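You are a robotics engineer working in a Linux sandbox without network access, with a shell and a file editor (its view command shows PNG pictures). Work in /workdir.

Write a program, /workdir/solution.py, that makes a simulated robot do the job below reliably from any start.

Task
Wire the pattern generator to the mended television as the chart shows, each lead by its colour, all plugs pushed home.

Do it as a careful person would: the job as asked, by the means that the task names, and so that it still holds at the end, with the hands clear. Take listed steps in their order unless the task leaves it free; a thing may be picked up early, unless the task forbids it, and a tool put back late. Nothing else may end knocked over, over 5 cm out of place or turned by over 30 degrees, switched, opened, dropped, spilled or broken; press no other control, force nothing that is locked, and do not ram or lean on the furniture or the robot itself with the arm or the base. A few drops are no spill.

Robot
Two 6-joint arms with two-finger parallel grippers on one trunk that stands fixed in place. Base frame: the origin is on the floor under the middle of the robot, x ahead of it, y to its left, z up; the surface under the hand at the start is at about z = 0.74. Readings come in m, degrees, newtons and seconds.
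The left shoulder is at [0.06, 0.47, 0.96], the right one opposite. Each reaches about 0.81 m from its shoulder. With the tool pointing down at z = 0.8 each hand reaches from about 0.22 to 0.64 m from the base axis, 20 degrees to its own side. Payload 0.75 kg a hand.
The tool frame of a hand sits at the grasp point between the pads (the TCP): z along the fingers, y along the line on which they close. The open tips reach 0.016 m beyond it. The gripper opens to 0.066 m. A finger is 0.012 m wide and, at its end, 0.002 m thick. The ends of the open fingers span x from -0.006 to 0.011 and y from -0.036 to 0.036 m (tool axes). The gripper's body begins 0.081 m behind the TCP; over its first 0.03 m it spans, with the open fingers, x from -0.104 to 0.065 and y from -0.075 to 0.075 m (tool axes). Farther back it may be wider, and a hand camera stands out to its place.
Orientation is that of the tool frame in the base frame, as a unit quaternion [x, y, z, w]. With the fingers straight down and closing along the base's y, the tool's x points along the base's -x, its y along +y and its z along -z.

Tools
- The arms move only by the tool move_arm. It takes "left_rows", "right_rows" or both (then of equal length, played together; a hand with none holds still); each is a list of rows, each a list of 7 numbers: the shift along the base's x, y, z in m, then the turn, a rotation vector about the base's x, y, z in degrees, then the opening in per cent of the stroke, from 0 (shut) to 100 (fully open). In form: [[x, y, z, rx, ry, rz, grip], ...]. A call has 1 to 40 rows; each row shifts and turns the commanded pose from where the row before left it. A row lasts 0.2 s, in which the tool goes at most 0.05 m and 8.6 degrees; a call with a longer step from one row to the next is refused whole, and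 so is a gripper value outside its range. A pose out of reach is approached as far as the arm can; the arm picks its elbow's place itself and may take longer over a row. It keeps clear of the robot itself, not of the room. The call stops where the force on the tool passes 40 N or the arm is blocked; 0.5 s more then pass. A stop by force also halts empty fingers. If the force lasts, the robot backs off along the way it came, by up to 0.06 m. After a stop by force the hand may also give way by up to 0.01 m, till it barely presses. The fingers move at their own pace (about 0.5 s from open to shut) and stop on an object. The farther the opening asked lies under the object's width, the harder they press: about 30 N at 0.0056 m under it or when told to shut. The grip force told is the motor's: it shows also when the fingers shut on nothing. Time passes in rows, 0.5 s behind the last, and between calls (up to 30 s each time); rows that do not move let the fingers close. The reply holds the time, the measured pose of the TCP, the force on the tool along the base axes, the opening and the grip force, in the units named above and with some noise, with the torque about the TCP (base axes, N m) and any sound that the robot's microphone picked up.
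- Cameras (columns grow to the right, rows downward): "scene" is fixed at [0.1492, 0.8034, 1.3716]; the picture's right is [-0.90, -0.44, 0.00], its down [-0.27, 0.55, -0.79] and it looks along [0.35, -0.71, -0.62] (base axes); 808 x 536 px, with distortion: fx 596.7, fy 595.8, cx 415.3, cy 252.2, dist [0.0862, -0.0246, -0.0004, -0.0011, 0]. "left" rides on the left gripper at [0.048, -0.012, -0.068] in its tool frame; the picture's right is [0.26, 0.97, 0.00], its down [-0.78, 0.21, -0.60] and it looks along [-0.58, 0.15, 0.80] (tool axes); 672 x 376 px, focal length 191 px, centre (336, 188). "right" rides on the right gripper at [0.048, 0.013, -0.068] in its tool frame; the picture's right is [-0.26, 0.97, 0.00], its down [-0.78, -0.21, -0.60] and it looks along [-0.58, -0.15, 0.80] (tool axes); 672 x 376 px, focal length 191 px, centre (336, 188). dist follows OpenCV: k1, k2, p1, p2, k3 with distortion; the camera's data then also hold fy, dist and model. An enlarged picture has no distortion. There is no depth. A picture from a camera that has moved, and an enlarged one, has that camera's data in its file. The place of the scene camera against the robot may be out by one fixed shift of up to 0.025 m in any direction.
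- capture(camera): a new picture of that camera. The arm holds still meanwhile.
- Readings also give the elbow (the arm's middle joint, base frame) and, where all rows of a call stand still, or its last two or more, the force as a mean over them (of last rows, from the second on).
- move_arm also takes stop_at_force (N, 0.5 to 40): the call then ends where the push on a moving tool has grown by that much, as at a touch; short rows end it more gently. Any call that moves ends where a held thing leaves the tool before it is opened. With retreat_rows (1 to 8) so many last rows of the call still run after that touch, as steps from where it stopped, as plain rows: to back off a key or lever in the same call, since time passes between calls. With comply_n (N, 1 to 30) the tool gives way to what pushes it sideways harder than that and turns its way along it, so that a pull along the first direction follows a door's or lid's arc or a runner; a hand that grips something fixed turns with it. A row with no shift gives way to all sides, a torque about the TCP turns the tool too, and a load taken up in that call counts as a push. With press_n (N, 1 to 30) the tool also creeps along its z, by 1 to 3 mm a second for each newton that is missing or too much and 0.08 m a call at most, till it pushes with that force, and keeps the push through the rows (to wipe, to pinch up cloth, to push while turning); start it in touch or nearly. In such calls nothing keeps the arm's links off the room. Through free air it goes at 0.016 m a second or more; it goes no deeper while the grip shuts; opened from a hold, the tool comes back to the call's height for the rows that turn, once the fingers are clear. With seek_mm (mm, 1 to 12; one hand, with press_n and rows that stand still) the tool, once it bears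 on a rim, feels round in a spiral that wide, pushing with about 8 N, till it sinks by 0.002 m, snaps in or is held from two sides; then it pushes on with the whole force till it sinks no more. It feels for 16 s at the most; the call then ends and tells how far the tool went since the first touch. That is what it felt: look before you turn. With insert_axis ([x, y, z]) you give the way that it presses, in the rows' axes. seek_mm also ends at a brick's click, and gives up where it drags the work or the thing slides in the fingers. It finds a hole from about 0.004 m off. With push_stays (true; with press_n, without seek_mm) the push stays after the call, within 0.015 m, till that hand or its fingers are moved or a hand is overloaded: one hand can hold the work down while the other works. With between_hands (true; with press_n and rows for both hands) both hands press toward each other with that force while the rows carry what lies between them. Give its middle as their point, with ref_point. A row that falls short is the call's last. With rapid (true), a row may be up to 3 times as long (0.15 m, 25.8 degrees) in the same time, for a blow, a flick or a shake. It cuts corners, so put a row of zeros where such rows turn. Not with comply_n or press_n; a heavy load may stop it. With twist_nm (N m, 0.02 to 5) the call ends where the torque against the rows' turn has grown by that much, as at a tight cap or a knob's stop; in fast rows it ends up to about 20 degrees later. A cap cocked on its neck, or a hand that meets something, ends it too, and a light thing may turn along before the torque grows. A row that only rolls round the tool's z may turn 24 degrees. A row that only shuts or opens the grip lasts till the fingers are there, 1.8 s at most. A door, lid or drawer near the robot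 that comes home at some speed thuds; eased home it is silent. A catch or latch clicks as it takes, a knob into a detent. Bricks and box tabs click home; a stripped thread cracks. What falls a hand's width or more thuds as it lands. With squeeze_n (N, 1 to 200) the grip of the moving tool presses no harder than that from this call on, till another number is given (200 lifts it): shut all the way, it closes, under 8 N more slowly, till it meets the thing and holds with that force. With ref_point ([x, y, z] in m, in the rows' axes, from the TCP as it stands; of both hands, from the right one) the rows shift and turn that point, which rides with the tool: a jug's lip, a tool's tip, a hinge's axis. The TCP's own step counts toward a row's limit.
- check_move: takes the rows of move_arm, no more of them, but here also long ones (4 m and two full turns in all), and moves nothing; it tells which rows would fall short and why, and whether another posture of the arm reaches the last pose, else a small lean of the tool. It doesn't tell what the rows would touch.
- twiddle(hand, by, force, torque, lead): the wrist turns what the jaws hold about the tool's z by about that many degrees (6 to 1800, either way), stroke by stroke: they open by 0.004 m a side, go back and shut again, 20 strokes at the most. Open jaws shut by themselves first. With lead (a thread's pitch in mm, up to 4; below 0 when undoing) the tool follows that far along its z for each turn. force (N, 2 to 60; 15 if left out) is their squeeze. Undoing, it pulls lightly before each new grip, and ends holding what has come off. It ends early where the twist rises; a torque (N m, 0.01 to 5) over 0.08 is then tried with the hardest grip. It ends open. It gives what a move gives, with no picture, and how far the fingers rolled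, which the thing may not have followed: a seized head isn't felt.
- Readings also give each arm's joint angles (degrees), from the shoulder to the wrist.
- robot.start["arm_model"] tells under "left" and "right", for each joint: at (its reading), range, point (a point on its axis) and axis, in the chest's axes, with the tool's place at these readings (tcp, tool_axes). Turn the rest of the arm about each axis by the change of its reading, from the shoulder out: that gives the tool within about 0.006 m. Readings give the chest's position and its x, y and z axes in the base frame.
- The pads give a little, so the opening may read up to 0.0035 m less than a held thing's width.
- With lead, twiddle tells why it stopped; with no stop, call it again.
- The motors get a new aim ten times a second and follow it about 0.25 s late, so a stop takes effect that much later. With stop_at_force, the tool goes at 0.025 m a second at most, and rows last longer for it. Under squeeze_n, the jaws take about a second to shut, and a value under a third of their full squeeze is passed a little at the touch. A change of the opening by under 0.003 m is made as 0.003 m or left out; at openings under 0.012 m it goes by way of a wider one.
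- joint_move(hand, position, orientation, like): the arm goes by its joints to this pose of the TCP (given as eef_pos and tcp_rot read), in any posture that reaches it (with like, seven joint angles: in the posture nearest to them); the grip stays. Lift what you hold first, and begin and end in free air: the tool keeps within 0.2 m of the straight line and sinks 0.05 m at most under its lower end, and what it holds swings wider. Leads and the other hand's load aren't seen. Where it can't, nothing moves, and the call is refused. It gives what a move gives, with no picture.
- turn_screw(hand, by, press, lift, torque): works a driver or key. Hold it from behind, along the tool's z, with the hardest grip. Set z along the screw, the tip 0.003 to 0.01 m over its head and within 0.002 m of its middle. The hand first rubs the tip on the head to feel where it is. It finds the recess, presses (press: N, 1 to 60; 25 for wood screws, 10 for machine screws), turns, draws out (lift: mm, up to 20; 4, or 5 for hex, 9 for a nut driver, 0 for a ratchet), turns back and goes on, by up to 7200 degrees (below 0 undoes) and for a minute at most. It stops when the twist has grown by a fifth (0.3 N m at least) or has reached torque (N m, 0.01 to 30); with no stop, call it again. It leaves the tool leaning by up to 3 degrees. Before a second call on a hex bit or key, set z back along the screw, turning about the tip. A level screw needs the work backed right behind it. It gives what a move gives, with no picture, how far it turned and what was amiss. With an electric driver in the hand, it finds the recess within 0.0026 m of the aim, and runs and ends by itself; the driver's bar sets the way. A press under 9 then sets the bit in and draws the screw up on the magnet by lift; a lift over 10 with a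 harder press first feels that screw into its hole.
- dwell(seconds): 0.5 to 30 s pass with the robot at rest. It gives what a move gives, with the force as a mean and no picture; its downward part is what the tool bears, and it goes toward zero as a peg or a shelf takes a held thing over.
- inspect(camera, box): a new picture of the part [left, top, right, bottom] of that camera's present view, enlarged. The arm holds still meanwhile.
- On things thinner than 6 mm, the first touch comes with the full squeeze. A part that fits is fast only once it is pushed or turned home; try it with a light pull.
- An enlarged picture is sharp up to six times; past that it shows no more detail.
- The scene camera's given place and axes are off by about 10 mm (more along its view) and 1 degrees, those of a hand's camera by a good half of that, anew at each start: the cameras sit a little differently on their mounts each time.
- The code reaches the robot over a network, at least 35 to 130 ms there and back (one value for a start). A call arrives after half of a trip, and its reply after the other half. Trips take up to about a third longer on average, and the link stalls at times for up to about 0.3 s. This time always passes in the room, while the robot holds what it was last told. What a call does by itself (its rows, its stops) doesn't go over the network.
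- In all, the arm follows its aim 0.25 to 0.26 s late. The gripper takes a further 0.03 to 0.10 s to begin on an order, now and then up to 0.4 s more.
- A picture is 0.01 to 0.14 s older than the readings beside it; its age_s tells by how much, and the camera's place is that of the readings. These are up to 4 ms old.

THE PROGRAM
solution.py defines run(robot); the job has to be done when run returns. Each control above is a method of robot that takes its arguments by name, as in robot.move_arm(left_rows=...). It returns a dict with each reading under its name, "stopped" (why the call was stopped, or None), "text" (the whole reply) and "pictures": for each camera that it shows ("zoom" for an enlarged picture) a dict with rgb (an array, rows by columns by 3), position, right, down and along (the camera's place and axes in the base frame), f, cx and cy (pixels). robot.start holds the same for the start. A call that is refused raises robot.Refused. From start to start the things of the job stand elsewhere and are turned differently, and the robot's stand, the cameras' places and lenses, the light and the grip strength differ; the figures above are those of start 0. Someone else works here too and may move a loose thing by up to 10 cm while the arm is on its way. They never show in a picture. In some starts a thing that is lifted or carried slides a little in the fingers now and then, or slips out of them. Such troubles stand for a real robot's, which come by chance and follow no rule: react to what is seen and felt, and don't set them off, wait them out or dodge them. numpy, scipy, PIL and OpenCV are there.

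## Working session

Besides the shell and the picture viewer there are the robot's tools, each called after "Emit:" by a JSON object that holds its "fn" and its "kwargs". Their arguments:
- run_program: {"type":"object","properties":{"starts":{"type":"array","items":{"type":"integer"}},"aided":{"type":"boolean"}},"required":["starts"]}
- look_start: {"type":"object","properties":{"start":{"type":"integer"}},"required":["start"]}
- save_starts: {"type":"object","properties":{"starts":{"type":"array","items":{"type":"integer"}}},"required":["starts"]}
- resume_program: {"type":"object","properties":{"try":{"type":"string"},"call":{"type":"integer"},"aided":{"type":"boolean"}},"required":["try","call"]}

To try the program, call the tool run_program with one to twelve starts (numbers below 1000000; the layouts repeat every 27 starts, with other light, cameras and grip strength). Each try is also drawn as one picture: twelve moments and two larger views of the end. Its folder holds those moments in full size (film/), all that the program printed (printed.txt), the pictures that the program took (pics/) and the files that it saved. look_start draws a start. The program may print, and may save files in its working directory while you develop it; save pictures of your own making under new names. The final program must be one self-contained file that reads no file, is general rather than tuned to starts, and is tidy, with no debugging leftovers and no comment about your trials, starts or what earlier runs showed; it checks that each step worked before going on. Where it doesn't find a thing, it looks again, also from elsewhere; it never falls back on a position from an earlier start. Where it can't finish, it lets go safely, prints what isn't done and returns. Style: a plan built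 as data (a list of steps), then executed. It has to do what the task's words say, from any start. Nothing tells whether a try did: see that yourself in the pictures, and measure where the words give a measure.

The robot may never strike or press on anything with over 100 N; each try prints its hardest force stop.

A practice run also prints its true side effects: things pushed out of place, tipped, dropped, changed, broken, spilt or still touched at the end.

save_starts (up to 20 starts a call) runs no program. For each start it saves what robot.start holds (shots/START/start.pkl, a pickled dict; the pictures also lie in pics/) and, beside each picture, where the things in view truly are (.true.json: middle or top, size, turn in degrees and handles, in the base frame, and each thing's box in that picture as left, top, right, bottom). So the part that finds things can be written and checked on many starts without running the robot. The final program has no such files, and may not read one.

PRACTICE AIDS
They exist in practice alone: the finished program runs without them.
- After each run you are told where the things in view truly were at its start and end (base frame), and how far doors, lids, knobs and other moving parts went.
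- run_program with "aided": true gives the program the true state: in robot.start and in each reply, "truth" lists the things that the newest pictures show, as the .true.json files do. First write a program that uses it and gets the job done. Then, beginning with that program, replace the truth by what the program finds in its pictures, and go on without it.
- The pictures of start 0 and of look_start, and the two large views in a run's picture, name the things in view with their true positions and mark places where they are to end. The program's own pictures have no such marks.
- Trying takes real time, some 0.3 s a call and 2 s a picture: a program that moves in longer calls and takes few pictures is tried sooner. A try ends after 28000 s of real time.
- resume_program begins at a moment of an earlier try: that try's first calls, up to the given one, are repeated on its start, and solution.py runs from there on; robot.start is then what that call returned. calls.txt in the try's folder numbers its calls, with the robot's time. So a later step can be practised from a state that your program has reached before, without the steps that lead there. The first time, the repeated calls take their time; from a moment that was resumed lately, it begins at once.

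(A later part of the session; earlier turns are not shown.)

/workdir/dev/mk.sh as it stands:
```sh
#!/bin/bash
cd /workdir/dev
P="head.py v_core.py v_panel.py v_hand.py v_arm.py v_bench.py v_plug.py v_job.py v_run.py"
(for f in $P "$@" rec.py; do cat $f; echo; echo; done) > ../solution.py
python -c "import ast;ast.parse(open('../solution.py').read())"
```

View /tmp/o.png

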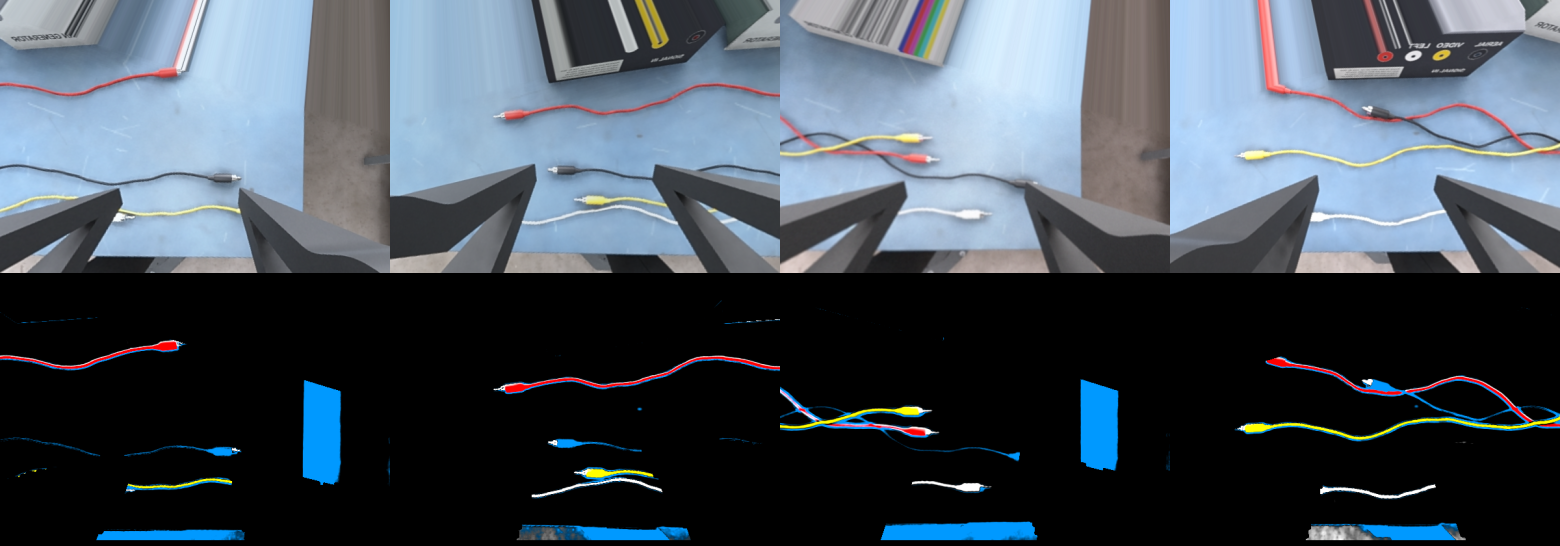

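```bash
cd /workdir/dev && ./mk.sh
```

```text
(no output)
```

Emit:
{"fn": "run_program", "kwargs": {"starts": [212,279,80,208,219,206,293,269,286,242,260,298]}}

```text
start 212: the program ran to its end; ended at 1121 s after 742 calls; force stops 0; side effects: none; picture: runs/054_start212/film.png
truly, at the start (base frame, m): yellow lead middle [0.282, 0.1, 0.742]; yellow plug middle [0.278, 0.391, 0.746], turned -1.0 degrees; yellow plug middle [0.288, -0.191, 0.746], turned -2.0 degrees; white lead middle [0.264, -0.112, 0.742]; white plug middle [0.266, 0.179, 0.746], turned -1.0 degrees; white plug middle [0.263, -0.403, 0.746], turned -3.0 degrees; red lead middle [0.453, -0.028, 0.742]; red plug middle [0.491, 0.261, 0.746], turned 175.0 degrees; red plug middle [0.417, -0.317, 0.746], turned 174.0 degrees; black lead middle [0.33, 0.055, 0.742]; black plug middle [0.328, 0.344, 0.747], turned 0.0 degrees; black plug middle [0.334, -0.234, 0.747], turned 0.0 degrees; pattern generator middle [0.612, 0.118, 0.788], turned -95.0 degrees; mended television middle [0.622, -0.175, 0.862], turned -100.0 degrees
truly, at the end (base frame, m): yellow lead middle [0.374, 0.072, 0.762]; yellow plug middle [0.528, 0.2, 0.794], turned -91.0 degrees; yellow plug middle [0.48, -0.111, 0.795], turned 87.0 degrees; white lead middle [0.367, 0.028, 0.765]; white plug middle [0.525, 0.165, 0.795], turned -93.0 degrees; white plug middle [0.474, -0.145, 0.795], turned -101.0 degrees; red lead middle [0.367, -0.003, 0.761]; red plug middle [0.522, 0.13, 0.795], turned -78.0 degrees; red plug middle [0.469, -0.18, 0.795], turned -101.0 degrees; black lead middle [0.359, 0.028, 0.76]; black plug middle [0.515, 0.086, 0.794], turned -91.0 degrees; black plug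 middle [0.485, -0.066, 0.794], turned -103.0 degrees; green battery pack middle [0.452, -0.69, 0.749], turned -95.0 degrees; brown flat box lid flap middle [0.402, -0.784, 0.741], turned to 0.0 degrees (shut 90.0, open 0.0)
truly, parts that move: brown flat box lid flap turns from 90 (shut) to 0 (open) degrees: 0 at the start, 0 to 0 on the way, 0 at the end; brown flat box left lid wing turns from 90 (shut) to 0 (open) degrees: 0 at the start, 0 to 0 on the way, 0 at the end
found 8
rgl 10.5 laid; rgl 0.0 p13 in; rtr 10.0 laid; rtr 0.0 p13 in; btr 0.0 p13 in; ytr 0.0 p13 in; bgl 0.0 p13 in; wgl 1.0 p13 in; wtr 0.6 laid; wtr 0.6 laid; wtr 0.6 p13 in; ygl 0.3 p13 in; All eight plugs are home, as the chart shows.
cpu 61

start 279: the program ran to its end; ended at 1083 s after 655 calls; force stops 0; side effects: none; picture: runs/054_start279/film.png
truly, at the start (base frame, m): yellow lead middle [0.411, -0.009, 0.742]; yellow plug middle [0.428, 0.282, 0.746], turned -4.0 degrees; yellow plug middle [0.397, -0.299, 0.746], turned -6.0 degrees; white lead middle [0.302, 0.057, 0.742]; white plug middle [0.286, 0.348, 0.746], turned 3.0 degrees; white plug middle [0.32, -0.233, 0.746], turned 1.0 degrees; red lead middle [0.465, -0.01, 0.742]; red plug middle [0.487, 0.28, 0.746], turned 178.0 degrees; red plug middle [0.445, -0.3, 0.746], turned 177.0 degrees; black lead middle [0.353, -0.034, 0.742]; black plug middle [0.348, 0.255, 0.747], turned 0.0 degrees; black plug middle [0.36, -0.323, 0.747], turned 1.0 degrees; mended television middle [0.671, -0.234, 0.862], turned -99.0 degrees; pattern generator middle [0.603, 0.07, 0.788], turned -82.0 degrees
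truly, at the end (base frame, m): yellow lead middle [0.386, -0.022, 0.762]; yellow plug middle [0.505, 0.134, 0.795], turned -81.0 degrees; yellow plug middle [0.529, -0.17, 0.795], turned -106.0 degrees; white lead middle [0.378, -0.055, 0.763]; white plug middle [0.508, 0.099, 0.795], turned -82.0 degrees; white plug middle [0.522, -0.204, 0.795], turned -101.0 degrees; red lead middle [0.39, -0.075, 0.761]; red plug middle [0.514, 0.064, 0.795], turned 96.0 degrees; red plug middle [0.516, -0.239, 0.795], turned 82.0 degrees; black lead middle [0.386, -0.046, 0.763]; black plug middle [0.517, 0.02, 0.794], turned -80.0 degrees; black plug middle [0.534, -0.125, 0.794], turned -108.0 degrees; blue fuse pack middle [0.372, -0.74, 0.751], turned -84.0 degrees; green battery pack middle [0.502, -0.74, 0.749], turned -95.0 degrees; brown flat box lid flap middle [0.452, -0.834, 0.741], turned to 0.0 degrees (shut 90.0, open 0.0)
truly, parts that move: brown flat box lid flap turns from 90 (shut) to 0 (open) degrees: 0 at the start, 0 to 0 on the way, 0 at the end
found 8
rtr 0.6 p13 in; ytr 0.3 p9 in; rgl 1.0 p21p13 in; ygl 0.0 p13 in; btr 0.0 p13 in; wtr 0.6 p13 in; bgl 0.0 p13 in; wgl 0.6 p15 in; All eight plugs are home, as the chart shows.
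cpu 43

start 80: the program ran to its end; ended at 1071 s after 678 calls; force stops 0; side effects: none; picture: runs/054_start80/film.png
truly, at the start (base frame, m): yellow lead middle [0.361, -0.081, 0.743]; yellow plug middle [0.379, 0.209, 0.746], turned -179.0 degrees; yellow plug middle [0.357, -0.371, 0.746], turned -3.0 degrees; white lead middle [0.26, 0.009, 0.742]; white plug middle [0.26, 0.3, 0.746], turned 0.0 degrees; white plug middle [0.261, -0.282, 0.746], turned -2.0 degrees; red lead middle [0.403, -0.059, 0.744]; red plug middle [0.346, 0.22, 0.746], turned 0.0 degrees; red plug middle [0.461, -0.338, 0.746], turned -164.0 degrees; black lead middle [0.358, 0.099, 0.743]; black plug middle [0.306, 0.379, 0.747], turned 7.0 degrees; black plug middle [0.42, -0.178, 0.747], turned -146.0 degrees; pattern generator middle [0.594, 0.166, 0.788], turned -75.0 degrees; mended television middle [0.611, -0.148, 0.862], turned -91.0 degrees; wiring chart middle [0.758, 0.172, 0.88], turned -88.0 degrees
truly, at the end (base frame, m): yellow lead middle [0.355, 0.027, 0.764]; yellow plug middle [0.487, 0.216, 0.795], turned 104.0 degrees; yellow plug middle [0.461, -0.105, 0.795], turned 97.0 degrees; white lead middle [0.347, 0.015, 0.763]; white plug middle [0.497, 0.182, 0.795], turned -74.0 degrees; white plug middle [0.46, -0.14, 0.795], turned -93.0 degrees; red lead middle [0.355, -0.025, 0.762]; red plug middle [0.504, 0.148, 0.795], turned 104.0 degrees; red plug middle [0.461, -0.175, 0.795], turned -92.0 degrees; black lead middle [0.347, 0.033, 0.764]; black plug middle [0.514, 0.105, 0.796], turned -83.0 degrees; black plug middle [0.46, -0.06, 0.794], turned -95.0 degrees; blue fuse pack middle [0.322, -0.69, 0.751], turned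 -84.0 degrees; green battery pack middle [0.452, -0.69, 0.749], turned -95.0 degrees; brown flat box lid flap middle [0.402, -0.784, 0.741], turned to 0.0 degrees (shut 90.0, open 0.0); brown flat box left lid wing middle [0.286, -0.882, 0.741], turned to 0.0 degrees (shut 90.0, open 0.0)
truly, parts that move: brown flat box lid flap turns from 90 (shut) to 0 (open) degrees: 0 at the start, 0 to 0 on the way, 0 at the end; brown flat box left lid wing turns from 90 (shut) to 0 (open) degrees: 0 at the start, 0 to 0 on the way, 0 at the end; brown flat box lid turns from 90 (shut) to 0 (open) degrees: 0 at the start, 0 to 0 on the way, 0 at the end
found 8
btr 13.2 laid; btr 0.0 p13 in; ygl 0.0 p13 in; rgl 14.0 laid; rgl 0.0 p13 in; rtr 2.6 p15 in; ytr 0.0 p13 in; wtr 1.2 p19 in; wgl 1.2 p13 in; bgl 0.0 p13 in; All eight plugs are home, as the chart shows.
cpu 51

start 208: the program ran to its end; ended at 1099 s after 715 calls; force stops 0; side effects: none; picture: runs/054_start208/film.png
truly, at the start (base frame, m): yellow lead middle [0.359, -0.033, 0.743]; yellow plug middle [0.339, 0.256, 0.746], turned 4.0 degrees; yellow plug middle [0.392, -0.319, 0.746], turned -150.0 degrees; white lead middle [0.287, -0.114, 0.742]; white plug middle [0.321, 0.175, 0.746], turned -7.0 degrees; white plug middle [0.254, -0.403, 0.746], turned -9.0 degrees; red lead middle [0.408, -0.117, 0.743]; red plug middle [0.399, 0.173, 0.746], turned 0.0 degrees; red plug middle [0.412, -0.407, 0.746], turned -177.0 degrees; black lead middle [0.38, -0.227, 0.742]; black plug middle [0.442, 0.052, 0.747], turned -14.0 degrees; black plug middle [0.315, -0.506, 0.747], turned -13.0 degrees; mended television middle [0.608, -0.283, 0.862], turned -107.0 degrees; pattern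 generator middle [0.597, 0.033, 0.788], turned -102.0 degrees
truly, at the end (base frame, m): yellow lead middle [0.375, -0.008, 0.761]; yellow plug middle [0.524, 0.125, 0.795], turned -100.0 degrees; yellow plug middle [0.475, -0.201, 0.795], turned 94.0 degrees; white lead middle [0.367, -0.038, 0.763]; white plug middle [0.517, 0.091, 0.795], turned -100.0 degrees; white plug middle [0.464, -0.234, 0.795], turned -108.0 degrees; red lead middle [0.368, -0.051, 0.763]; red plug middle [0.51, 0.057, 0.795], turned -101.0 degrees; red plug middle [0.454, -0.268, 0.795], turned -108.0 degrees; black lead middle [0.442, -0.084, 0.766]; black plug middle [0.497, 0.013, 0.795], turned 76.0 degrees; black plug middle [0.485, -0.157, 0.794], turned 78.0 degrees; mended television middle [0.608, -0.283, 0.862], turned -107.0 degrees
found 8
bgr 1.3 p13 in; ytr 0.7 laid; ytr 0.0 p9 in; rtr 10.4 laid; rtr 0.3 p13 in; rgl 0.0 p13 in; wgl 0.0 p13 in; ygl 0.0 p13 in; wtr 1.6 p15 in; btr 3.0 laid; btr 0.0 p13 in; All eight plugs are home, as the chart shows.
cpu 59

start 219: the program ran to its end; ended at 1133 s after 672 calls; force stops 0; side effects: none; picture: runs/054_start219/film.png
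truly, at the start (base frame, m): yellow lead middle [0.376, 0.051, 0.742]; yellow plug middle [0.397, 0.34, 0.746], turned -178.0 degrees; yellow plug middle [0.369, -0.239, 0.746], turned -4.0 degrees; white lead middle [0.292, -0.026, 0.742]; white plug middle [0.292, 0.265, 0.746], turned 0.0 degrees; white plug middle [0.294, -0.317, 0.746], turned -2.0 degrees; red lead middle [0.445, -0.082, 0.743]; red plug middle [0.414, 0.205, 0.746], turned -172.0 degrees; red plug middle [0.482, -0.369, 0.746], turned 1.0 degrees; black lead middle [0.394, 0.102, 0.746]; black plug middle [0.331, 0.384, 0.747], turned -166.0 degrees; black plug middle [0.471, -0.177, 0.747], turned 9.0 degrees; pattern generator middle [0.553, 0.136, 0.788], turned -78.0 degrees; mended television middle [0.65, -0.169, 0.862], turned -94.0 degrees; wiring chart middle [0.733, 0.169, 0.88], turned -86.0 degrees
truly, at the end (base frame, m): yellow lead middle [0.351, 0.027, 0.763]; yellow plug middle [0.449, 0.191, 0.795], turned -77.0 degrees; yellow plug middle [0.502, -0.12, 0.795], turned 97.0 degrees; white lead middle [0.344, -0.01, 0.763]; white plug middle [0.457, 0.157, 0.795], turned -72.0 degrees; white plug middle [0.499, -0.155, 0.795], turned -93.0 degrees; red lead middle [0.357, -0.052, 0.762]; red plug middle [0.463, 0.122, 0.795], turned -77.0 degrees; red plug middle [0.497, -0.19, 0.795], turned -95.0 degrees; black lead middle [0.35, 0.034, 0.765]; black plug middle [0.47, 0.078, 0.795], turned 97.0 degrees; black plug middle [0.503, -0.075, 0.794], turned 90.0 degrees; blue fuse pack middle [0.322, -0.69, 0.751], turned -84.0 degrees; green battery pack middle [0.452, -0.69, 0.749], turned -95.0 degrees; brown flat box lid flap middle [0.402, -0.784, 0.741], turned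 to 0.0 degrees (shut 90.0, open 0.0); brown flat box left lid wing middle [0.286, -0.882, 0.741], turned to 0.0 degrees (shut 90.0, open 0.0)
truly, parts that move: brown flat box left lid wing turns from 90 (shut) to 0 (open) degrees: 0 at the start, 0 to 0 on the way, 0 at the end; brown flat box lid flap turns from 90 (shut) to 0 (open) degrees: 0 at the start, 0 to 0 on the way, 0 at the end
found 8
btr 1.3 p13 in; rgl 10.4 laid; rgl 0.0 p13 in; ytr 0.0 p13 in; ygl 0.3 p13 in; rtr 1.0 p13 in; wgl 0.6 p13 in; bgl 0.0 p15 in; wtr 0.6 p13 in; All eight plugs are home, as the chart shows.
cpu 53

start 206: the program ran to its end; ended at 1126 s after 779 calls; force stops 0; side effects: none; picture: runs/054_start206/film.png
truly, at the start (base frame, m): yellow lead middle [0.443, -0.22, 0.743]; yellow plug middle [0.474, 0.06, 0.746], turned -18.0 degrees; yellow plug middle [0.441, -0.506, 0.746], turned -2.0 degrees; white lead middle [0.269, 0.013, 0.742]; white plug middle [0.308, 0.302, 0.746], turned -8.0 degrees; white plug middle [0.232, -0.275, 0.746], turned -10.0 degrees; red lead middle [0.455, -0.097, 0.744]; red plug middle [0.47, 0.186, 0.746], turned -13.0 degrees; red plug middle [0.45, -0.383, 0.746], turned -174.0 degrees; black lead middle [0.38, -0.157, 0.742]; black plug middle [0.385, 0.132, 0.747], turned -2.0 degrees; black plug middle [0.377, -0.446, 0.747], turned -1.0 degrees; mended television middle [0.659, -0.203, 0.862], turned -89.0 degrees
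truly, at the end (base frame, m): yellow lead middle [0.401, -0.033, 0.762]; yellow plug middle [0.508, -0.165, 0.795], turned -90.0 degrees; white lead middle [0.387, -0.037, 0.765]; white plug middle [0.524, 0.131, 0.795], turned 67.0 degrees; white plug middle [0.509, -0.2, 0.795], turned -88.0 degrees; red lead middle [0.402, -0.043, 0.761]; red plug middle [0.526, 0.096, 0.795], turned -85.0 degrees; red plug middle [0.508, -0.235, 0.795], turned -91.0 degrees; black lead middle [0.375, -0.037, 0.761]; black plug middle [0.527, 0.051, 0.795], turned -64.0 degrees; black plug middle [0.504, -0.12, 0.794], turned -92.0 degrees; blue fuse pack middle [0.322, -0.74, 0.751], turned -84.0 degrees; green battery pack middle [0.452, -0.74, 0.749], turned -95.0 degrees; brown flat box lid flap middle [0.402, -0.834, 0.741], turned to 0.0 degrees (shut 90.0, open 0.0)
truly, parts that move: brown flat box lid flap turns from 90 (shut) to 0 (open) degrees: 0 at the start, 0 to 0 on the way, 0 at the end
found 8
rgl 0.6 p15 in; ygl 10.6 laid; ygl 12.1 laid; ygl 0.0 laid; ygl 0.0 p13 in; bgl 0.7 laid; bgl 0.0 p13 in; rtr 14.0 laid; rtr 0.0 p15 in; btr 0.0 p13 in; wgl 0.6 p13 in; ytr 0.0 p13 in; wtr 11.3 laid; wtr 0.6 p13 in; All eight plugs are home, as the chart shows.
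cpu 61

start 293: the program ran to its end; ended at 1113 s after 718 calls; force stops 0; side effects: none; picture: runs/054_start293/film.png
truly, at the start (base frame, m): yellow lead middle [0.282, 0.1, 0.742]; yellow plug middle [0.278, 0.391, 0.746], turned -1.0 degrees; yellow plug middle [0.288, -0.191, 0.746], turned -2.0 degrees; white lead middle [0.264, -0.112, 0.742]; white plug middle [0.266, 0.179, 0.746], turned -1.0 degrees; white plug middle [0.263, -0.403, 0.746], turned -3.0 degrees; red lead middle [0.453, -0.028, 0.742]; red plug middle [0.49, 0.261, 0.746], turned 175.0 degrees; red plug middle [0.417, -0.316, 0.746], turned 174.0 degrees; black lead middle [0.33, 0.055, 0.742]; black plug middle [0.328, 0.344, 0.747], turned 0.0 degrees; black plug middle [0.334, -0.234, 0.747], turned 0.0 degrees; pattern generator middle [0.612, 0.118, 0.788], turned -95.0 degrees; mended television middle [0.622, -0.175, 0.862], turned -100.0 degrees; wiring chart middle [0.75, 0.163, 0.88], turned -90.0 degrees
truly, at the end (base frame, m): yellow lead middle [0.372, 0.071, 0.763]; yellow plug middle [0.527, 0.2, 0.794], turned -90.0 degrees; yellow plug middle [0.48, -0.11, 0.795], turned -136.0 degrees; white lead middle [0.367, 0.025, 0.767]; white plug middle [0.525, 0.165, 0.795], turned -93.0 degrees; white plug middle [0.475, -0.145, 0.795], turned -101.0 degrees; red lead middle [0.367, -0.004, 0.761]; red plug middle [0.521, 0.131, 0.795], turned 67.0 degrees; red plug middle [0.468, -0.179, 0.795], turned -101.0 degrees; black lead middle [0.36, 0.029, 0.76]; black plug middle [0.515, 0.086, 0.794], turned -78.0 degrees; black plug middle [0.485, -0.066, 0.794], turned 86.0 degrees; blue fuse pack middle [0.322, -0.69, 0.751], turned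 -84.0 degrees; green battery pack middle [0.452, -0.69, 0.749], turned -95.0 degrees; brown flat box lid flap middle [0.402, -0.784, 0.741], turned to 0.0 degrees (shut 90.0, open 0.0); brown flat box left lid wing middle [0.287, -0.882, 0.741], turned to 0.0 degrees (shut 90.0, open 0.0)
truly, parts that move: brown flat box lid flap turns from 90 (shut) to 0 (open) degrees: 0 at the start, 0 to 0 on the way, 0 at the end; brown flat box left lid wing turns from 90 (shut) to 0 (open) degrees: 0 at the start, 0 to 0 on the way, 0 at the end
found 8
rgl 10.5 laid; rgl 0.0 p15 in; rtr 10.0 laid; rtr 0.0 p13 in; btr 0.0 p13 in; ytr 0.0 p9 in; bgl 0.0 p13 in; wgl 0.6 p17 in; wtr 0.6 laid; wtr 0.6 p13 in; ygl 0.3 p15 in; All eight plugs are home, as the chart shows.
cpu 55

start 269: the program ran to its end; ended at 1126 s after 707 calls; force stops 0; side effects: none; picture: runs/054_start269/film.png
truly, at the start (base frame, m): yellow lead middle [0.361, -0.081, 0.743]; yellow plug middle [0.379, 0.209, 0.746], turned -179.0 degrees; yellow plug middle [0.357, -0.371, 0.746], turned -3.0 degrees; white lead middle [0.26, 0.009, 0.742]; white plug middle [0.26, 0.3, 0.746], turned 0.0 degrees; white plug middle [0.261, -0.282, 0.746], turned -2.0 degrees; red lead middle [0.403, -0.059, 0.744]; red plug middle [0.346, 0.22, 0.746], turned 0.0 degrees; red plug middle [0.461, -0.338, 0.746], turned -164.0 degrees; black lead middle [0.358, 0.099, 0.743]; black plug middle [0.306, 0.379, 0.747], turned 7.0 degrees; black plug middle [0.42, -0.178, 0.747], turned -146.0 degrees; pattern generator middle [0.594, 0.166, 0.788], turned -75.0 degrees; mended television middle [0.611, -0.148, 0.862], turned -91.0 degrees; wiring chart middle [0.758, 0.172, 0.88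], turned -88.0 degrees
truly, at the end (base frame, m): yellow lead middle [0.354, 0.016, 0.765]; yellow plug middle [0.486, 0.215, 0.795], turned 104.0 degrees; yellow plug middle [0.462, -0.105, 0.795], turned 91.0 degrees; white lead middle [0.346, 0.013, 0.763]; white plug middle [0.496, 0.181, 0.795], turned -73.0 degrees; white plug middle [0.461, -0.14, 0.795], turned -93.0 degrees; red lead middle [0.356, -0.019, 0.762]; red plug middle [0.504, 0.147, 0.795], turned -73.0 degrees; red plug middle [0.461, -0.175, 0.795], turned -92.0 degrees; black lead middle [0.347, 0.026, 0.763]; black plug middle [0.515, 0.104, 0.795], turned -77.0 degrees; black plug middle [0.46, -0.06, 0.794], turned -95.0 degrees; blue fuse pack middle [0.322, -0.69, 0.751], turned -84.0 degrees; green battery pack middle [0.452, -0.69, 0.749], turned -95.0 degrees; brown flat box lid flap middle [0.402, -0.784, 0.741], turned to 0.0 degrees (shut 90.0, open 0.0); brown flat box left lid wing middle [0.286, -0.882, 0.741], turned to 0.0 degrees (shut 90.0, open 0.0)
truly, parts that move: brown flat box lid flap turns from 90 (shut) to 0 (open) degrees: 0 at the start, 0 to 0 on the way, 0 at the end; brown flat box lid turns from 90 (shut) to 0 (open) degrees: 0 at the start, 0 to 0 on the way, 0 at the end; brown flat box left lid wing turns from 90 (shut) to 0 (open) degrees: 0 at the start, 0 to 0 on the way, 0 at the end
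found 8
btr 12.5 laid; btr 13.2 laid; btr 0.0 p15 in; ygl 0.0 p15 in; rgl 0.0 p13 in; rtr 0.0 p13 in; ytr 0.0 p13 in; wtr 1.0 p15 in; wgl 1.0 p13 in; bgl 0.0 p13 in; All eight plugs are home, as the chart shows.
cpu 56

start 286: the program ran to its end; ended at 992 s after 670 calls; force stops 0; side effects: none; picture: runs/054_start286/film.png
truly, at the start (base frame, m): yellow lead middle [0.382, -0.026, 0.744]; yellow plug middle [0.381, 0.259, 0.746], turned -178.0 degrees; yellow plug middle [0.387, -0.311, 0.746], turned 2.0 degrees; white lead middle [0.257, -0.059, 0.742]; white plug middle [0.272, 0.231, 0.746], turned -3.0 degrees; white plug middle [0.244, -0.35, 0.746], turned -5.0 degrees; red lead middle [0.363, 0.088, 0.743]; red plug middle [0.361, 0.371, 0.746], turned -1.0 degrees; red plug middle [0.383, -0.189, 0.746], turned -145.0 degrees; black lead middle [0.317, -0.059, 0.742]; black plug middle [0.328, 0.229, 0.747], turned -3.0 degrees; black plug middle [0.308, -0.348, 0.747], turned -3.0 degrees; pattern generator middle [0.596, 0.095, 0.788], turned -93.0 degrees; mended television middle [0.622, -0.203, 0.862], turned -103.0 degrees; wiring chart middle [0.741, 0.205, 0.88], turned -94.0 degrees
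truly, at the end (base frame, m): yellow lead middle [0.368, 0.02, 0.76]; yellow plug middle [0.511, 0.175, 0.795], turned -92.0 degrees; yellow plug middle [0.484, -0.13, 0.795], turned 88.0 degrees; white lead middle [0.364, -0.019, 0.765]; white plug middle [0.508, 0.141, 0.795], turned -92.0 degrees; white plug middle [0.477, -0.164, 0.795], turned -102.0 degrees; red lead middle [0.363, -0.011, 0.76]; red plug middle [0.507, 0.106, 0.795], turned -92.0 degrees; red plug middle [0.469, -0.198, 0.795], turned 111.0 degrees; black lead middle [0.356, 0.012, 0.761]; black plug middle [0.502, 0.061, 0.794], turned -73.0 degrees; black plug middle [0.492, -0.085, 0.794], turned -106.0 degrees; green battery pack middle [0.452, -0.69, 0.749], turned -95.0 degrees; brown flat box lid flap middle [0.402, -0.784, 0.741], turned to 0.0 degrees (shut 90.0, open 0.0)
truly, parts that move: brown flat box lid flap turns from 90 (shut) to 0 (open) degrees: 0 at the start, 0 to 0 on the way, 0 at the end; brown flat box left lid wing turns from 90 (shut) to 0 (open) degrees: 0 at the start, 0 to 0 on the way, 0 at the end
found 8
rtr 12.1 laid; tow; rtr 0.0 p13 in; ytr 0.0  in; ygl 0.0 p13 in; bgl 0.0 p13 in; btr 0.0 p13 in; rgl 0.0 p13 in; wgl 1.2 p13 in; wtr 2.2 p13 in; All eight plugs are home, as the chart shows.
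cpu 58

start 242: the program ran to its end; ended at 1059 s after 683 calls; force stops 0; side effects: none; picture: runs/054_start242/film.png
truly, at the start (base frame, m): yellow lead middle [0.361, -0.081, 0.743]; yellow plug middle [0.378, 0.209, 0.746], turned -179.0 degrees; yellow plug middle [0.357, -0.371, 0.746], turned -3.0 degrees; white lead middle [0.26, 0.009, 0.742]; white plug middle [0.26, 0.3, 0.746], turned 0.0 degrees; white plug middle [0.261, -0.282, 0.746], turned -2.0 degrees; red lead middle [0.403, -0.058, 0.744]; red plug middle [0.346, 0.22, 0.746], turned 0.0 degrees; red plug middle [0.461, -0.338, 0.746], turned -164.0 degrees; black lead middle [0.358, 0.1, 0.743]; black plug middle [0.306, 0.379, 0.747], turned 7.0 degrees; black plug middle [0.42, -0.177, 0.747], turned -146.0 degrees; pattern generator middle [0.594, 0.167, 0.788], turned -75.0 degrees; mended television middle [0.611, -0.147, 0.862], turned -91.0 degrees
truly, at the end (base frame, m): yellow lead middle [0.355, 0.023, 0.764]; yellow plug middle [0.487, 0.215, 0.795], turned 104.0 degrees; yellow plug middle [0.462, -0.105, 0.795], turned 92.0 degrees; white lead middle [0.347, 0.016, 0.763]; white plug middle [0.496, 0.182, 0.795], turned -73.0 degrees; white plug middle [0.46, -0.14, 0.795], turned -93.0 degrees; red lead middle [0.355, -0.023, 0.762]; red plug middle [0.505, 0.148, 0.795], turned 91.0 degrees; black lead middle [0.347, 0.036, 0.763]; black plug middle [0.514, 0.105, 0.795], turned -81.0 degrees; black plug middle [0.46, -0.06, 0.794], turned -95.0 degrees
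truly, parts that move: brown flat box lid flap turns from 90 (shut) to 0 (open) degrees: 0 at the start, 0 to 0 on the way, 0 at the end; brown flat box left lid wing turns from 90 (shut) to 0 (open) degrees: 0 at the start, 0 to 0 on the way, 0 at the end
found 8
btr 13.2 laid; btr 0.0 p13 in; ygl 0.0 p13 in; rgl 0.6 p13 in; rtr 10.0 laid; rtr 0.0 p21 in; ytr 0.0 p13 in; wtr 1.2 p15 in; wgl 1.2 p13 in; bgl 0.0 p13 in; All eight plugs are home, as the chart shows.
cpu 53

start 260: the program ran to its end; ended at 1378 s after 812 calls; force stops 0; side effects: none; picture: runs/054_start260/film.png
truly, at the start (base frame, m): yellow lead middle [0.443, -0.22, 0.743]; yellow plug middle [0.474, 0.06, 0.746], turned -18.0 degrees; yellow plug middle [0.441, -0.506, 0.746], turned -2.0 degrees; white lead middle [0.269, 0.013, 0.742]; white plug middle [0.308, 0.302, 0.746], turned -8.0 degrees; white plug middle [0.232, -0.275, 0.746], turned -10.0 degrees; red lead middle [0.455, -0.097, 0.744]; red plug middle [0.47, 0.186, 0.746], turned -13.0 degrees; red plug middle [0.45, -0.383, 0.746], turned -174.0 degrees; black lead middle [0.38, -0.157, 0.742]; black plug middle [0.385, 0.132, 0.747], turned -2.0 degrees; black plug middle [0.377, -0.446, 0.747], turned -1.0 degrees; pattern generator middle [0.617, 0.097, 0.788], turned -86.0 degrees; mended television middle [0.659, -0.203, 0.862], turned -89.0 degrees; wiring chart middle [0.754, 0.121, 0.88], turned -88.0 degrees
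truly, at the end (base frame, m): yellow lead middle [0.399, -0.025, 0.761]; yellow plug middle [0.507, -0.165, 0.794], turned -93.0 degrees; white lead middle [0.391, -0.005, 0.766]; white plug middle [0.524, 0.131, 0.795], turned -82.0 degrees; white plug middle [0.508, -0.2, 0.795], turned -90.0 degrees; red lead middle [0.403, -0.035, 0.763]; red plug middle [0.525, 0.096, 0.795], turned -85.0 degrees; red plug middle [0.509, -0.235, 0.795], turned -92.0 degrees; black lead middle [0.383, -0.059, 0.771]; black plug middle [0.527, 0.051, 0.794], turned -80.0 degrees; black plug middle [0.505, -0.12, 0.796], turned 92.0 degrees; blue fuse pack middle [0.322, -0.74, 0.751], turned -84.0 degrees; green battery pack middle [0.452, -0.74, 0.749], turned -95.0 degrees; brown flat box lid flap middle [0.402, -0.834, 0.741], turned to 0.0 degrees (shut 90.0, open 0.0)
truly, parts that move: brown flat box lid flap turns from 90 (shut) to 0 (open) degrees: 0 at the start, 0 to 0 on the way, 0 at the end
found 8
rgl 0.6 p13 in; ygl 10.6 laid; ygl 12.1 laid; ygl 0.0 p15 in; bgl 0.0 p13 in; tow; rtr 1.4 p13 in; Could not connect the black lead in AERIAL of the television: its plug is no longer where it was seen.
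wgl 0.6 p13 in; ytr 0.0 p17 in; wtr 11.3 laid; wtr 0.6 p13 in; btr 11.4 laid; btr 1.9 p13 in; All eight plugs are home, as the chart shows.
cpu 71

start 298: the program ran to its end; ended at 1106 s after 678 calls; force stops 0; side effects: none; picture: runs/054_start298/film.png
truly, at the start (base frame, m): yellow lead middle [0.388, -0.065, 0.743]; yellow plug middle [0.358, 0.221, 0.746], turned 5.0 degrees; yellow plug middle [0.415, -0.35, 0.746], turned -171.0 degrees; white lead middle [0.358, -0.165, 0.742]; white plug middle [0.314, 0.123, 0.746], turned 8.0 degrees; white plug middle [0.402, -0.452, 0.746], turned 6.0 degrees; red lead middle [0.497, -0.133, 0.742]; red plug middle [0.516, 0.157, 0.746], turned 178.0 degrees; red plug middle [0.481, -0.424, 0.746], turned 177.0 degrees; black lead middle [0.411, 0.017, 0.743]; black plug middle [0.428, 0.3, 0.747], turned -5.0 degrees; black plug middle [0.391, -0.267, 0.747], turned -174.0 degrees; pattern generator middle [0.638, 0.08, 0.788], turned -87.0 degrees; mended television middle [0.671, -0.196, 0.862], turned -88.0 degrees
truly, at the end (base frame, m): yellow lead middle [0.402, -0.01, 0.762]; yellow plug middle [0.544, 0.15, 0.795], turned -86.0 degrees; yellow plug middle [0.519, -0.16, 0.795], turned -109.0 degrees; white lead middle [0.406, -0.063, 0.763]; white plug middle [0.545, 0.115, 0.795], turned -86.0 degrees; red lead middle [0.406, -0.071, 0.759]; red plug middle [0.548, 0.08, 0.795], turned 91.0 degrees; red plug middle [0.52, -0.23, 0.795], turned -90.0 degrees; black lead middle [0.398, -0.016, 0.761]; black plug middle [0.547, 0.036, 0.794], turned -85.0 degrees; black plug middle [0.516, -0.116, 0.794], turned 96.0 degrees; brown flat box lid flap middle [0.452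, -0.834, 0.741], turned to 0.0 degrees (shut 90.0, open 0.0)
truly, parts that move: brown flat box lid flap turns from 90 (shut) to 0 (open) degrees: 0 at the start, 0 to 0 on the way, 0 at the end
found 8
rgl 10.4 laid; rgl 0.0 p13 in; btr 12.1 laid; btr 0.0 p13 in; ytr 0.0 p13 in; rtr 0.0 p13 in; bgl 0.0 p13 in; ygl 0.0 p13 in; wgl 0.6 p15 in; wtr 0.6 p13 in; All eight plugs are home, as the chart shows.
cpu 48
```

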